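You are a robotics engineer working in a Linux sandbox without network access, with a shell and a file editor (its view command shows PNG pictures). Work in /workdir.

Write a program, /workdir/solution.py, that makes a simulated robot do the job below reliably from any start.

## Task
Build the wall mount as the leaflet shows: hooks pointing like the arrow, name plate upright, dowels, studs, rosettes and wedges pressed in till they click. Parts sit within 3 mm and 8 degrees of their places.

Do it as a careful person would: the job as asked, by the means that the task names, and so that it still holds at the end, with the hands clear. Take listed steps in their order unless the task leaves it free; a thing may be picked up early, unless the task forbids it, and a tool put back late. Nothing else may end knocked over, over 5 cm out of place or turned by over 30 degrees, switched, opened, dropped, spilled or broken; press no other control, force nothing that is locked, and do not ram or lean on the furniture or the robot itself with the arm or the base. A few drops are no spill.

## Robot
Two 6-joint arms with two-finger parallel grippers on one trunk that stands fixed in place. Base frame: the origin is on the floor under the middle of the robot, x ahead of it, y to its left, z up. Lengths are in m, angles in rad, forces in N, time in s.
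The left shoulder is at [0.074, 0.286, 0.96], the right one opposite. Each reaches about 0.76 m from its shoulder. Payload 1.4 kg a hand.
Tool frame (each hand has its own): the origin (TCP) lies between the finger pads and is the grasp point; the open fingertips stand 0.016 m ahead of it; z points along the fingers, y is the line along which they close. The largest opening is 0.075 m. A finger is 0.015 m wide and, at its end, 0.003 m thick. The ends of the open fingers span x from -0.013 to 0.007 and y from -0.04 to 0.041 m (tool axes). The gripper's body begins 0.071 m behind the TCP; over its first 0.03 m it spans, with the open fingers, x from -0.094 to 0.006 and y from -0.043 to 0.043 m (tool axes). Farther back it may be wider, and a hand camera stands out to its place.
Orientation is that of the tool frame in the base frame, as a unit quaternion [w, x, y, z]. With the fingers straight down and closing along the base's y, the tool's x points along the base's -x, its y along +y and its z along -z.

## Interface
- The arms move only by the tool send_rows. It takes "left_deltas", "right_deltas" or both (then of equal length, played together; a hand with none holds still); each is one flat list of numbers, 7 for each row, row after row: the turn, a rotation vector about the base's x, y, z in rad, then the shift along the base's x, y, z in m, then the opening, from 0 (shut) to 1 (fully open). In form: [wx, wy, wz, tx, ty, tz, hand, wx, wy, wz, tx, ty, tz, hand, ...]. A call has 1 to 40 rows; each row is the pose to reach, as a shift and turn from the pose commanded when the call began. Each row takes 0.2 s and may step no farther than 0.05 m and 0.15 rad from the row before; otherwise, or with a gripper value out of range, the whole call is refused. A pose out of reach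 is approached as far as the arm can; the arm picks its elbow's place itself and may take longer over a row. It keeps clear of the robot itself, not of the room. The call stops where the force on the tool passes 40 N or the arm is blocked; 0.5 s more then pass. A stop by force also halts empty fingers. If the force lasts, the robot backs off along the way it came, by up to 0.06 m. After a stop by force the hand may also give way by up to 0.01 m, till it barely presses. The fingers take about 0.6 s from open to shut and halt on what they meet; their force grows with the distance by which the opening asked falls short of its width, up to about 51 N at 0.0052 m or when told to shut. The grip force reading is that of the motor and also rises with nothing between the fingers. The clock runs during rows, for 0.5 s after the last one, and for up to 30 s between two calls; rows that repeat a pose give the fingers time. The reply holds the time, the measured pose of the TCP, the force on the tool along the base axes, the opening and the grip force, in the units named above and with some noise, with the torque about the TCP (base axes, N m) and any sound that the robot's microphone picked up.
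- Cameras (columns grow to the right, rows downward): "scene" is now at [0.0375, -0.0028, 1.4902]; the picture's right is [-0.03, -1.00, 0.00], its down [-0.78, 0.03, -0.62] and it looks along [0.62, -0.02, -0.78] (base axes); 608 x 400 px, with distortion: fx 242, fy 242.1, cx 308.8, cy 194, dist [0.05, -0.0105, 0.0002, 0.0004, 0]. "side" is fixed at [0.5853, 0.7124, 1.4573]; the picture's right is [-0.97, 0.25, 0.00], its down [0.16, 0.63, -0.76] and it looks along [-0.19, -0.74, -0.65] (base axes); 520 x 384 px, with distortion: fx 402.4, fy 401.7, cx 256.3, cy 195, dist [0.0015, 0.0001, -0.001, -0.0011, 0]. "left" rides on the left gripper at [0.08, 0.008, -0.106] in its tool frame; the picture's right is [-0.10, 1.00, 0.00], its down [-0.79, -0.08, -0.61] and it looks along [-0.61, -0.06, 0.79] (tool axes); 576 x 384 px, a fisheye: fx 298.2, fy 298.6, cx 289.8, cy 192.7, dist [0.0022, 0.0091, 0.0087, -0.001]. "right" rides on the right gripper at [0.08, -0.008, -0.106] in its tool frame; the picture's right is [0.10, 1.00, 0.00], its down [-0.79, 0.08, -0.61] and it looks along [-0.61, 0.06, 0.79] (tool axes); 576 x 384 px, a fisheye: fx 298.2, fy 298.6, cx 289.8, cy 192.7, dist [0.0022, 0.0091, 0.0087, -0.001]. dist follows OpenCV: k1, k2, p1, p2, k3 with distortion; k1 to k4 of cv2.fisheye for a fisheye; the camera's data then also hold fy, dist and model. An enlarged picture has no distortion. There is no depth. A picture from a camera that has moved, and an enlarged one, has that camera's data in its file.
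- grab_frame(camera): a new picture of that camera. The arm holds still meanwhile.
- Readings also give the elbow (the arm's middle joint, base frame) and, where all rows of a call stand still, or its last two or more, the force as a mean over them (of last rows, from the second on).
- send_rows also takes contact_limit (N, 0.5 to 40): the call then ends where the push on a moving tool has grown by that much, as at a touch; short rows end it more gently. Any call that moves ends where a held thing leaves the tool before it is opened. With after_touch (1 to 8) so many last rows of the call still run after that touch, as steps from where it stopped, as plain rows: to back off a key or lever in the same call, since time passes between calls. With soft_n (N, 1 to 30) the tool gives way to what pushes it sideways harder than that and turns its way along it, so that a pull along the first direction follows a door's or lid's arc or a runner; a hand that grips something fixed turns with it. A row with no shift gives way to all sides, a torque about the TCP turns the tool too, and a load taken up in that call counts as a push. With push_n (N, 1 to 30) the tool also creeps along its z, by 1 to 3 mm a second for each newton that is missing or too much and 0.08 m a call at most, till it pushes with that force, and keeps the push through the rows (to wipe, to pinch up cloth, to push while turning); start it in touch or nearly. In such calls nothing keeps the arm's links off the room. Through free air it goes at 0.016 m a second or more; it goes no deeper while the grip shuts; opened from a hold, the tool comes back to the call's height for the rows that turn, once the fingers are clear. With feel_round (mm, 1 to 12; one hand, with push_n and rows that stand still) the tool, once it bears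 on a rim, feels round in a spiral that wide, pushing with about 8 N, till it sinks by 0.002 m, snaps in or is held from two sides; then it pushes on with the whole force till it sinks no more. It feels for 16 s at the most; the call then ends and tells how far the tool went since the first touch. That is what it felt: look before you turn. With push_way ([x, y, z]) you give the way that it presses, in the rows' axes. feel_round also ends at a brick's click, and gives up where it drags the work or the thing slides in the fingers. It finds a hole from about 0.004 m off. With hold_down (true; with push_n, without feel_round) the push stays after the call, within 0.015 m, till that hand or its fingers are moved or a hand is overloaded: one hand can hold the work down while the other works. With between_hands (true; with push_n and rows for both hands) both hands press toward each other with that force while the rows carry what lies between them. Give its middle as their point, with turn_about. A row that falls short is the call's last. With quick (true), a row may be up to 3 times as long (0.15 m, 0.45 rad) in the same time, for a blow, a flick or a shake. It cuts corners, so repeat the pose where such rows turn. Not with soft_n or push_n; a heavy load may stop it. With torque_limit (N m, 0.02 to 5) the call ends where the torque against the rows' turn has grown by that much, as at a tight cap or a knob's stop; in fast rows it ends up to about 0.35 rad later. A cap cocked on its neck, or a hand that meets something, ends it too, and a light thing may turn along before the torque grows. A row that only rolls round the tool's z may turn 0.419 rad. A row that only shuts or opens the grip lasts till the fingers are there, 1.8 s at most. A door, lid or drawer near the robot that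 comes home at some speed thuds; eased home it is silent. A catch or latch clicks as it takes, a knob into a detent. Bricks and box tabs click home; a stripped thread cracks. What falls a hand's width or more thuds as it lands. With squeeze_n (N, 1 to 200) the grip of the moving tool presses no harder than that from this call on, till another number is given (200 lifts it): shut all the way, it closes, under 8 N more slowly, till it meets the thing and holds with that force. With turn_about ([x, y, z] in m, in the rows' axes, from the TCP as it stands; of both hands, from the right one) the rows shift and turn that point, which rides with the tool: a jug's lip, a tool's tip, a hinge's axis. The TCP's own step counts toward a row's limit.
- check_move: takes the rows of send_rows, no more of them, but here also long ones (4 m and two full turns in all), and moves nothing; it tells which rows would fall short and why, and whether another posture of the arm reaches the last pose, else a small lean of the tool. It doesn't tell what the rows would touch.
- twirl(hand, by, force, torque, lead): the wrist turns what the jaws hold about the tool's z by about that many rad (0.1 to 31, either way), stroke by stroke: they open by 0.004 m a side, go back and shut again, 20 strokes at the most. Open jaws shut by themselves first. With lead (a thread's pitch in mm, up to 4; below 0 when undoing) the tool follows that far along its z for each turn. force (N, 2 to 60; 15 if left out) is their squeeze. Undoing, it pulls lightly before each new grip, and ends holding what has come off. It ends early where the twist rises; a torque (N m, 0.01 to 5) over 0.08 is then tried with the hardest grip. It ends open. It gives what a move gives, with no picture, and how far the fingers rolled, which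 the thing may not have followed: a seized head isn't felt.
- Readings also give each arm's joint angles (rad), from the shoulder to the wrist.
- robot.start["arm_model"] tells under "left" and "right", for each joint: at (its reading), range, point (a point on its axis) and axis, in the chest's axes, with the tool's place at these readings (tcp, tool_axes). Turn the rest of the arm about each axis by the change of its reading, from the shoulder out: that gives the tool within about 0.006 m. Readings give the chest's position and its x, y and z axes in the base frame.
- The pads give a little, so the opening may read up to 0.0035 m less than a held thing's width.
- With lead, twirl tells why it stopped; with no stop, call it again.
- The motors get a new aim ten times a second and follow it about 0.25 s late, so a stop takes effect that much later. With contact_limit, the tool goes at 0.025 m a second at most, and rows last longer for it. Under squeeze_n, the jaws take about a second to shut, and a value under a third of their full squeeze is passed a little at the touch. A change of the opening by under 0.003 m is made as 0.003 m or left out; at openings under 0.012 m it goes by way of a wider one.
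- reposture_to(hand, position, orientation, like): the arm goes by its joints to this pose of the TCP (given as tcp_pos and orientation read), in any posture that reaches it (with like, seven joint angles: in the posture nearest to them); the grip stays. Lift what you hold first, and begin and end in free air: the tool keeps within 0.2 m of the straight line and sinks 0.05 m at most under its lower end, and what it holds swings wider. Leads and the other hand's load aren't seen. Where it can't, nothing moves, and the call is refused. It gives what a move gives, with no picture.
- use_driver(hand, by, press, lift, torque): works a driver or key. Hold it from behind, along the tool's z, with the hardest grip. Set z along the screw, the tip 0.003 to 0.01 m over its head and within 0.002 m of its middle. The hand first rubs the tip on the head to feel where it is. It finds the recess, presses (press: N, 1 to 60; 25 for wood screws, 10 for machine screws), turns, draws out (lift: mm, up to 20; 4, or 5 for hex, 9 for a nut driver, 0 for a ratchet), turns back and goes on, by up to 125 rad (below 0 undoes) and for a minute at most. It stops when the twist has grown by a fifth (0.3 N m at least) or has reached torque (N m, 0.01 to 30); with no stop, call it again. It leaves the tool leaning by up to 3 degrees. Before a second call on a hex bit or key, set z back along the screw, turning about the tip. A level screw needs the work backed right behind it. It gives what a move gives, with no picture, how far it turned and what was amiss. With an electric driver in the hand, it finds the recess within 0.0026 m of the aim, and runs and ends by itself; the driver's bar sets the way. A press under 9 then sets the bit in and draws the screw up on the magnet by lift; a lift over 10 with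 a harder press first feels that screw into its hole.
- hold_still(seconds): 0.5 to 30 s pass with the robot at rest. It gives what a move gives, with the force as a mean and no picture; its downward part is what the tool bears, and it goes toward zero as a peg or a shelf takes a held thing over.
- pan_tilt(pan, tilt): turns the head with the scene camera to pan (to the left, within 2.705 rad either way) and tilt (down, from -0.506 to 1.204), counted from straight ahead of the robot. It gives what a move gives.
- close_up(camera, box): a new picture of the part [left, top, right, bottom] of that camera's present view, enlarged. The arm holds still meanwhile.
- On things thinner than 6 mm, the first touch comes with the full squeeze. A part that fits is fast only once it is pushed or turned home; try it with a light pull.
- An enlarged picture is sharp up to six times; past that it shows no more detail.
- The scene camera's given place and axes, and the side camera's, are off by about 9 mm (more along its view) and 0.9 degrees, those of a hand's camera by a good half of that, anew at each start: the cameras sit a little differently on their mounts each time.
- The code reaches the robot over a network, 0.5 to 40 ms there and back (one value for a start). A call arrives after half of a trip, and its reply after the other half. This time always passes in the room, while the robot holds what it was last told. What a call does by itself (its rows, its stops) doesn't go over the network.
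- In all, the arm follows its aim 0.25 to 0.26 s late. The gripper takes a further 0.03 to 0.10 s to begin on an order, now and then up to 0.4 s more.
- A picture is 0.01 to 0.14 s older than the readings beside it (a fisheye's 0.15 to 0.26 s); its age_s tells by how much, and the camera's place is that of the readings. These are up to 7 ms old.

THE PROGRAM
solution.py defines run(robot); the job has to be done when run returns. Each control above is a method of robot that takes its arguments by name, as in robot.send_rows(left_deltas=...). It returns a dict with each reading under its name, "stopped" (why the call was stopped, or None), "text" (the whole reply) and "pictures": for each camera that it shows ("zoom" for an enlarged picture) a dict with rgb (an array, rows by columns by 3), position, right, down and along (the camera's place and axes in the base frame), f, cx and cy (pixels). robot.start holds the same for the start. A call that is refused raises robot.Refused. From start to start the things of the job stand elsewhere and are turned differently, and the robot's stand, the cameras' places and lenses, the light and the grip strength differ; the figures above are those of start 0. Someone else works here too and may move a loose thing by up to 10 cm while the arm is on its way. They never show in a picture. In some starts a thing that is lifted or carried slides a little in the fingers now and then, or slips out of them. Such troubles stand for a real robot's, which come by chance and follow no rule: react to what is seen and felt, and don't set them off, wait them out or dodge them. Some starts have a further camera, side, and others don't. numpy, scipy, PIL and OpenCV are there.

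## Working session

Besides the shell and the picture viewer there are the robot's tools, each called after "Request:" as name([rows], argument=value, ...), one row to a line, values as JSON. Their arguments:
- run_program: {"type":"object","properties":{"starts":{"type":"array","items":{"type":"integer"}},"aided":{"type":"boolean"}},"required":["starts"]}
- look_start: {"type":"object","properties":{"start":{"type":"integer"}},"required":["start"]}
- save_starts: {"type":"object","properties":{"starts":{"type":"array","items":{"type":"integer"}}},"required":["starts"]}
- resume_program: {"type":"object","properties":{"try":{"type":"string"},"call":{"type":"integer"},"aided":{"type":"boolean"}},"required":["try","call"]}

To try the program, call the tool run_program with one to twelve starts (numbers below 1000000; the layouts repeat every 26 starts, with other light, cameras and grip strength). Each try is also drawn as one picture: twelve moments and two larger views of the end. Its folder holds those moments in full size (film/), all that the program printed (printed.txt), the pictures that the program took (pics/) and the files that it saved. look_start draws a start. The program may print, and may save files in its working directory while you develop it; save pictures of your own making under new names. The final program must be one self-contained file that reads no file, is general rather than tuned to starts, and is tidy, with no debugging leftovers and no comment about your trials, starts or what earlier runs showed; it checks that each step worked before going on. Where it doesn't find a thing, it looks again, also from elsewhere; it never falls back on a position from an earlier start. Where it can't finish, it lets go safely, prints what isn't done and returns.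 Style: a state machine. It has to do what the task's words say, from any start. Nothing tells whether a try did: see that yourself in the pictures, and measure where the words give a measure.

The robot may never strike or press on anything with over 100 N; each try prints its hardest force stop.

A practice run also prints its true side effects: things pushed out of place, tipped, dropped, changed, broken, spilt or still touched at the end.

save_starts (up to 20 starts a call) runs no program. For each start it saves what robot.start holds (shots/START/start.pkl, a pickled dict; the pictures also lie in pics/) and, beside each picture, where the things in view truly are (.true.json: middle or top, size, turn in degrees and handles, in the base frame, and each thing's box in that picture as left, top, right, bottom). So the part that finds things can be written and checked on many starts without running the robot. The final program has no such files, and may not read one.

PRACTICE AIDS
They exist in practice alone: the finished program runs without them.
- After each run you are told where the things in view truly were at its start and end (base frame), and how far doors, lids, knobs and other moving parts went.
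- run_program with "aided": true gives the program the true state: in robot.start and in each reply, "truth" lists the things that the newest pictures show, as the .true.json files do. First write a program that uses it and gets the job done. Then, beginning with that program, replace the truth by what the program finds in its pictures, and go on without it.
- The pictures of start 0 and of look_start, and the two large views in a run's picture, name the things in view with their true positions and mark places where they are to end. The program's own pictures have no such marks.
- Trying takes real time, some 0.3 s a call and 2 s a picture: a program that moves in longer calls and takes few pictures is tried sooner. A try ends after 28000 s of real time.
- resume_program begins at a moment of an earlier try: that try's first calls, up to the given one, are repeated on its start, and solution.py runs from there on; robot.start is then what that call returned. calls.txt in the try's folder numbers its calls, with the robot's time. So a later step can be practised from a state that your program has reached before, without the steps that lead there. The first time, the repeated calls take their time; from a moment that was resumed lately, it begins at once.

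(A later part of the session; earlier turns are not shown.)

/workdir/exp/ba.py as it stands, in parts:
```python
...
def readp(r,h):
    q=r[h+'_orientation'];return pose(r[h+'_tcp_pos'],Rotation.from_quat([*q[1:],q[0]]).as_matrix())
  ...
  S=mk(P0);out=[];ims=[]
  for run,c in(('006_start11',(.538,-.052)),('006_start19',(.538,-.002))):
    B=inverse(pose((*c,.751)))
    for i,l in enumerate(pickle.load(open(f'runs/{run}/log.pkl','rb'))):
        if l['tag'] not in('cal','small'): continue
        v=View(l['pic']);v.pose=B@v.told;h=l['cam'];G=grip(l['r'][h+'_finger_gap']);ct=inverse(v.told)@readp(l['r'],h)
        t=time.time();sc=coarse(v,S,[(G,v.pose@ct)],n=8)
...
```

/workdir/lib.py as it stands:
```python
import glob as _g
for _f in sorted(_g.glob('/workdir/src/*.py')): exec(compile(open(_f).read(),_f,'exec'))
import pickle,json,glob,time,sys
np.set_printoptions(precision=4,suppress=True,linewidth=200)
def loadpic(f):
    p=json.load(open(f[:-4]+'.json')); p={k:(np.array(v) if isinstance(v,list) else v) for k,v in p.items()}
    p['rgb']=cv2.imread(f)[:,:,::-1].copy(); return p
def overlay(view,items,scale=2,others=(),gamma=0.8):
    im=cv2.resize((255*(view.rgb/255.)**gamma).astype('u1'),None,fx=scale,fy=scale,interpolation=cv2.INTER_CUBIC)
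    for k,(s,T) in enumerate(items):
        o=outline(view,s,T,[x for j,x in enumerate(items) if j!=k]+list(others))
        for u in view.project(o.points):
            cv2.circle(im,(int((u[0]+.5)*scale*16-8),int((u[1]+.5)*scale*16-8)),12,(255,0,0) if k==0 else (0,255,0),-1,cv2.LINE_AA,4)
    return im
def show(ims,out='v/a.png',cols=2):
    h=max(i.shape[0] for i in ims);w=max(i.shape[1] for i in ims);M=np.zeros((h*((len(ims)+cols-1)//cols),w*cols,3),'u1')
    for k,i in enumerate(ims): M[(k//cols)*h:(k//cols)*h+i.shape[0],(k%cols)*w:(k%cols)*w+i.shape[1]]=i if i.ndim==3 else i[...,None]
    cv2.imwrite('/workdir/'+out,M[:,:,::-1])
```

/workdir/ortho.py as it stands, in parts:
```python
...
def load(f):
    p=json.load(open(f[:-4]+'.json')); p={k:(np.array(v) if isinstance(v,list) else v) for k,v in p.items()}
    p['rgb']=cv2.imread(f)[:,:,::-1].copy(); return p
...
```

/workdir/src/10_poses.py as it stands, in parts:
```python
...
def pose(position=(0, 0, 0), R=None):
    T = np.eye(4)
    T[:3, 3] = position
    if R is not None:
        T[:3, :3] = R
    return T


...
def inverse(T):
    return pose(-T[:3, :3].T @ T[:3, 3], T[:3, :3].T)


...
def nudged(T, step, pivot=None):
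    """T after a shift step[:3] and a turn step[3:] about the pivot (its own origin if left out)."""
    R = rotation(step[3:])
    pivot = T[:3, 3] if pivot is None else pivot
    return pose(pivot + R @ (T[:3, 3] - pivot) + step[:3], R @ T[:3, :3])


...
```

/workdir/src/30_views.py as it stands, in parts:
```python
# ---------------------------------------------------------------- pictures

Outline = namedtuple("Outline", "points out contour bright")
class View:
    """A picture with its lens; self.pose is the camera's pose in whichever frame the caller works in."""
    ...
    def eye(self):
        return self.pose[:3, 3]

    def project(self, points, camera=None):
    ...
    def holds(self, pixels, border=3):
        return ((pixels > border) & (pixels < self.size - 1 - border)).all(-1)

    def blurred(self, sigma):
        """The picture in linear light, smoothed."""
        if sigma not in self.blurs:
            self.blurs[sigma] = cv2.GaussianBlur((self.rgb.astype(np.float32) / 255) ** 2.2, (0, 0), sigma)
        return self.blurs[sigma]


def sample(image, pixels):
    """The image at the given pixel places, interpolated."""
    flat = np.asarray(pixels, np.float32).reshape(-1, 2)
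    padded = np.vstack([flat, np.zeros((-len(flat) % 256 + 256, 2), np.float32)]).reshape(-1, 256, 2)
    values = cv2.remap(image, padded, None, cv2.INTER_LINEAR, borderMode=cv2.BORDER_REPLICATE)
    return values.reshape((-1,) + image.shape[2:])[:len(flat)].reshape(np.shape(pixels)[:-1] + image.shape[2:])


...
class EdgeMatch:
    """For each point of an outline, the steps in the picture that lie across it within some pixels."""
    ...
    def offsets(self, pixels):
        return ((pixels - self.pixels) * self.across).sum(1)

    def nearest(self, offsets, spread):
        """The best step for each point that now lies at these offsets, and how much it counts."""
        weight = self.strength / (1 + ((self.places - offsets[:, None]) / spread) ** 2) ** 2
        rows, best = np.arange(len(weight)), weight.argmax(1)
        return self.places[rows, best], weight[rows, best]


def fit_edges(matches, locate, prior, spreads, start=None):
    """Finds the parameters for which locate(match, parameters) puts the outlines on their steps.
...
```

View /workdir/v/a.png

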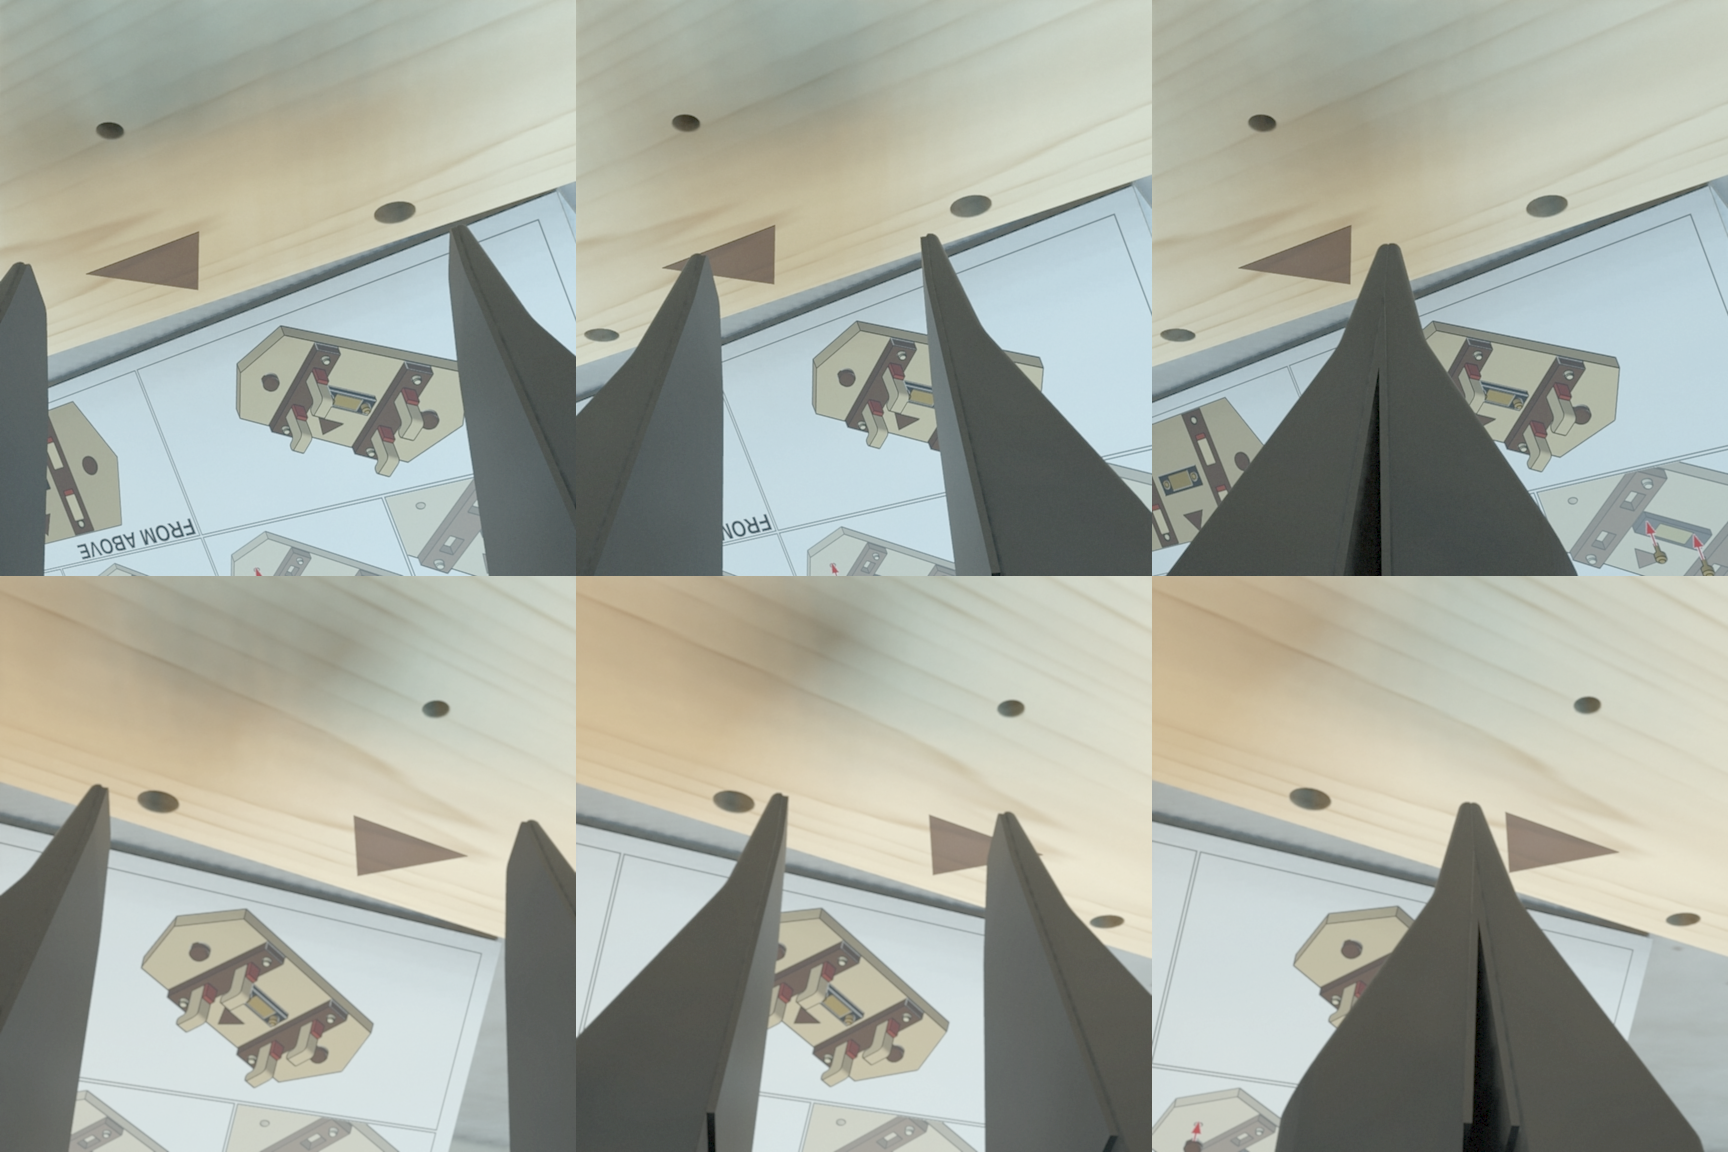

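```bash
cd /workdir; cat >> src/30_views.py <<'E'


def search(score, spread, rounds=8, count=150):
    """The parameters with the best score, by drawing samples and narrowing in on the best of them."""
    random = np.random.default_rng(0)
    mean, covariance = np.zeros(len(spread)), np.diag(spread ** 2)
    for _ in range(rounds):
        tries = random.multivariate_normal(mean, covariance, count, method="cholesky")
        scores = np.array([score(x) - 0.01 * ((x / spread) ** 2).sum() for x in tries])
        best = tries[np.argsort(-scores)[:count // 8]]
        mean, covariance = best.mean(0), 0.7 * np.cov(best.T) + 0.15 * covariance
    return mean, score(mean)
E
cat > exp/fing.py <<'E'
from ba import *
F0=dict(tx=.006,tz=.016,tt=.0028,x1=.0065,t1=.0035,kx=.007,kz=-.01,kt=.007,bx=.007,bt=.02,i0=-.011,i1=-.045)
def lines(F,gap):
    g=type('F',(),F);P=[];O=[]
    for s in(-1,1):
        def seg(a,b,n,out):
            a,b=np.array(a),np.array(b);p=a+(np.arange(n)[:,None]+.5)/n*(b-a);p[:,1]=s*(p[:,1]+gap/2);P.append(p);O.append(np.tile(np.array(out)*(1,s,1),(n,1)))
        seg((g.x1,g.t1,.012),(g.kx,g.kt,g.kz),16,(0,1,0));seg((g.kx,g.kt,g.kz),(g.bx,g.bt,-.04),20,(0,1,0))
        seg((g.tx,.0008,g.tz),(g.tx,.0022,g.tz),8,(0,0,1))
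        if gap>.06: seg((g.i0,0,.01),(g.i1,0,-.03),12,(0,-1,0))
    return np.vstack(P),np.vstack(O)
def line(v,F,gap):
    P,O=lines(F,gap);k=v.holds(v.project(P));return Outline(P[k],O[k],np.ones(k.sum(),bool),-np.ones(k.sum())),k
G=[]
def mkv(p,r,h):
    v=View(p);v.pose=inverse(readp(r,h))@v.told;v.gap=r[h+'_finger_gap'];return v
for s in range(20):
    d=pickle.load(open(f'shots/{s}/start.pkl','rb'))
    for h in HANDS: G.append([mkv(d['pictures'][h],d,h)]);G[-1][0].gap=.075
for run in('006_start11','006_start19'):
    L=pickle.load(open(f'runs/{run}/log.pkl','rb'))
    for h in HANDS:
        u=[mkv(l['pic'],l['r'],h) for l in L if l['cam']==h and l['tag']=='cal'][5:8]+[mkv(l['pic'],l['r'],h) for l in L if l['cam']==h and l['tag']=='fing']
        for v in u:
            if v.gap>.07: v.gap=.075
        G.append(u)
F=dict(F0);keys=list(F);N=[]
for h,g in enumerate(G):
    nom=G[h%2][0].pose.copy() if h<2 else N[h%2];N.append(nom);v=g[0];P,O=lines(F,v.gap);im=np.log(v.blurred(1.5).sum(2)+.01)
    x,sc=search(lambda x:np.tanh(sample(im,v.project(P+O*.002,nudged(nom,x)))-sample(im,v.project(P-O*.002,nudged(nom,x)))).mean(),np.repeat([.005,.005],3))
    for v in g: v.x=x
print(N[0],N[1])
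pr=np.repeat([.005,.006],3)
for reach in(5,4,3,3,2,2,2,2):
    H=np.zeros((len(keys),)*2);b=np.zeros(len(keys));Q=[]
    for g,nom in zip(G,N):
        for v in g: v.pose=nudged(nom,g[0].x)
        ms=[EdgeMatch(v,line(v,F,v.gap)[0],reach*(1 if v.fisheye else 2)) for v in g];ks=[line(v,F,v.gap)[1] for v in g]
        x,I,w=fit_edges(ms,lambda m,x:m.view.project(m.line.points,nudged(nom,x)),pr,np.geomspace(reach,.6,6),g[0].x);g[0].x=x;Q.append(w.mean())
        if w.mean()<.5: continue
        J=[];R=[];W=[]
        for m,k in zip(ms,ks):
            v=m.view;C=nudged(nom,x);o=m.offsets(v.project(m.line.points,C));a,w=m.nearest(o,max(.7,reach/3))
            J.append(np.stack([(m.offsets(v.project(m.line.points,nudged(nom,x+e*1e-6)))-o)/1e-6 for e in np.eye(6)]+[(m.offsets(v.project(lines({**F,q:F[q]+1e-6},v.gap)[0][k],C))-o)/1e-6 for q in keys],1));R.append(a-o);W.append(w*4)
        J=np.vstack(J);R=np.concatenate(R);W=np.concatenate(W);A=J.T@(J*W[:,None]);c=J.T@(W*R);A[:6,:6]+=np.diag(pr**-2);c[:6]-=x/pr**2
        K=np.linalg.solve(A[:6,:6],A[:6,6:]);H+=A[6:,6:]-A[6:,:6]@K;b+=c[6:]-K.T@c[:6]
    dx=np.linalg.solve(H+np.eye(len(keys))*3e5,b)
    for q,d in zip(keys,dx):F[q]+=d
    print(np.mean(Q),np.sort(Q)[:4],Q[-4:])
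print({k:round(float(v)*1000,2) for k,v in F.items()})
X=np.array([g[0].x for g in G]);print(X.mean(0)*1000,X.std(0)*1000);print(X[-4:]*1000)
E
./py exp/fing.py
```

```text
[[-0.0975 -0.7865 -0.6099  0.0794]
 [ 0.9952 -0.0753 -0.062   0.0075]
 [ 0.0029 -0.613   0.79   -0.1068]
 [ 0.      0.      0.      1.    ]] [[ 0.0956 -0.7865 -0.6102  0.0796]
 [ 0.9954  0.0768  0.0569 -0.0078]
 [ 0.0021 -0.6128  0.7902 -0.1056]
 [ 0.      0.      0.      1.    ]]
0.3960517216800532 [0.1882 0.2281 0.2469 0.2842] [np.float64(0.29829684183597655), np.float64(0.24690444602627284), np.float64(0.365571543619429), np.float64(0.3180850225639935)]
0.2530039911456266 [0.1188 0.1463 0.1645 0.1779] [np.float64(0.2722330760690967), np.float64(0.1188439717374757), np.float64(0.27692801155121893), np.float64(0.2149292548101812)]
0.20490761324096143 [0.0123 0.0931 0.0981 0.1159] [np.float64(0.09307668627675718), np.float64(0.15346360041765936), np.float64(0.09806779953747086), np.float64(0.1158893841318996)]
0.20319814179771703 [0.0937 0.1432 0.1444 0.1462] [np.float64(0.09370128391828814), np.float64(0.15657806849391914), np.float64(0.15311160477328667), np.float64(0.14441024715993667)]
0.21451221856502337 [0.0174 0.1135 0.1504 0.1558] [np.float64(0.11346472215954591), np.float64(0.15837227128469708), np.float64(0.16754709370381063), np.float64(0.1557929711779109)]
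0.23107821492917457 [0.1234 0.1364 0.1589 0.1683] [np.float64(0.12336371789921928), np.float64(0.15887360520641272), np.float64(0.1693159203905487), np.float64(0.16825672580073855)]
0.23153206464200585 [0.0168 0.1207 0.1578 0.1659] [np.float64(0.12070501359248073), np.float64(0.1578325694356697), np.float64(0.16880464287767682), np.float64(0.17113057517614938)]
0.23997760078887811 [0.1306 0.1583 0.1708 0.1717] [np.float64(0.13063023002045396), np.float64(0.15826332205294166), np.float64(0.17075055681945372), np.float64(0.1739540589776554)]
{'tx': 2.59, 'tz': 18.0, 'tt': 2.8, 'x1': 7.07, 't1': 3.55, 'kx': 8.04, 'kz': -9.59, 'kt': 7.05, 'bx': 7.91, 'bt': 19.29, 'i0': -12.9, 'i1': -41.69}
[ 0.6798  0.1018 -0.9609 -0.5884  0.3099 -0.0489] [3.8058 3.231  4.9846 5.4618 1.5761 4.2075]
[[  2.4779   7.5043  -3.1023  -7.7632   1.6013  -0.3913]
 [ -0.9127  -4.3221  -4.1926   2.2423   2.267   -0.0016]
 [  1.1489   1.0501   5.4093 -10.4423   5.1031   2.1945]
 [  2.8705   0.989  -11.3231  14.7861  -4.0956  -8.4493]]
```

```bash
cd /workdir; cat >> exp/fing.py <<'E'
ims=[]
for v in (G[-4][3],G[-4][5],G[-4][0]):
    im=(255*(v.rgb/255.)**.6).astype('u1')
    for u in v.project(lines(F,v.gap)[0]): cv2.circle(im,tuple(u.round().astype(int)),1,(255,0,0),-1)
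    ims.append(im)
show(ims,cols=3)
E
./py exp/fing.py >/dev/null
```

```text
(no output)
```

View /workdir/v/a.png

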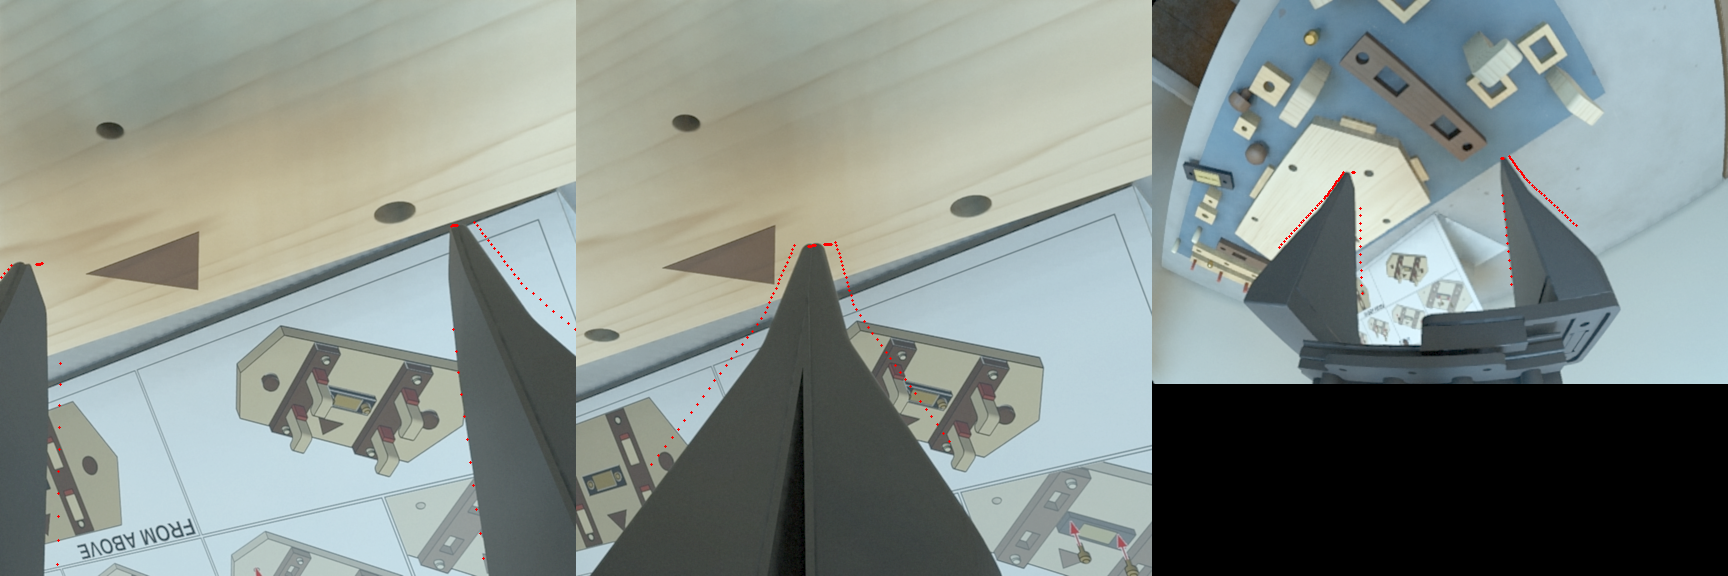

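```bash
cd /workdir; sed -i 's/^F0=.*/F0=dict(tx=.0055,tz=.016,x1=.0065,t1=.0028,kx=.007,kz=-.014,kt=.005,bx=.007,bt=.0145,i0=-.011,i1=-.045)/; s/        G.append(u)/        G.append(u[:5])/; s/G\[-4\]\[5\]/G[-4][4]/; s/if w.mean()<.5: continue/if w.mean()<.4: continue/; s/(5,4,3,3,2,2,2,2)/(5,5,4,4,3,3,2,2,2,2)/; s/print(np.mean(Q),np.sort(Q)\[:4\],Q\[-4:\])/print(np.mean(Q),np.sort(Q)[:4],np.array(Q[-4:]))/; s/^print(N.*//' exp/fing.py; ./py exp/fing.py
```

```text
0.2334190116137262 [0.1578 0.1852 0.1876 0.189 ] [0.1852 0.1876 0.2052 0.1986]
0.20853858784162183 [0.1407 0.1557 0.1586 0.1658] [0.185  0.1971 0.2041 0.1962]
0.2073265238705023 [0.1379 0.1381 0.147  0.1475] [0.1679 0.196  0.1995 0.1961]
0.21119120608116226 [0.1448 0.1464 0.1489 0.1506] [0.1489 0.198  0.2017 0.1946]
0.21959011958685065 [0.1115 0.1397 0.1432 0.1553] [0.1432 0.2003 0.2095 0.197 ]
0.2274745880491661 [0.1182 0.1427 0.1605 0.1652] [0.1652 0.2057 0.215  0.2024]
0.23053970188482228 [0.1135 0.1306 0.135  0.1572] [0.1702 0.2071 0.2201 0.2063]
0.23225850300207673 [0.1139 0.1347 0.1567 0.1588] [0.169  0.2104 0.2206 0.2112]
0.23534978122940522 [0.1319 0.1336 0.1662 0.1701] [0.1701 0.2123 0.2258 0.2123]
0.23546118483281567 [0.1332 0.1453 0.1716 0.1765] [0.1716 0.2107 0.2294 0.2145]
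{'tx': 5.5, 'tz': 16.0, 'x1': 6.5, 't1': 2.8, 'kx': 7.0, 'kz': -14.0, 'kt': 5.0, 'bx': 7.0, 'bt': 14.5, 'i0': -11.0, 'i1': -45.0}
[-2.0755  0.414   3.7453 -0.0696  1.4279 -0.1247] [3.3078 3.058  4.7199 2.5514 1.491  3.6694]
[[-2.1471  8.6013  5.8268 -3.3952  6.3458 -0.217 ]
 [-0.8983 -3.603  -1.4593  1.5878  1.4015  4.1805]
 [ 0.9882  2.2009  7.5171 -1.0773  5.6674  5.4583]
 [-0.8582 -1.0103 -5.4205 -3.9097  1.8207 -2.0736]]
```

```bash
cd /workdir && ls && wc -l src/*.py exp/*.py kin.py lib.py
```

```text
build.py
exp
kin.py
lib.py
mont.py
ortho.py
pics
py
runs
shots
solution.py
src
start0
truth.py
v
   14 src/00_head.py
   66 src/10_poses.py
  129 src/20_shapes.py
  149 src/30_views.py
    7 exp/armfit.py
   35 exp/armfit2.py
   61 exp/ba.py
   37 exp/ba2.py
   29 exp/base.py
   20 exp/e1.py
   29 exp/e2.py
   57 exp/fing.py
   50 kin.py
   18 lib.py
  701 total
```

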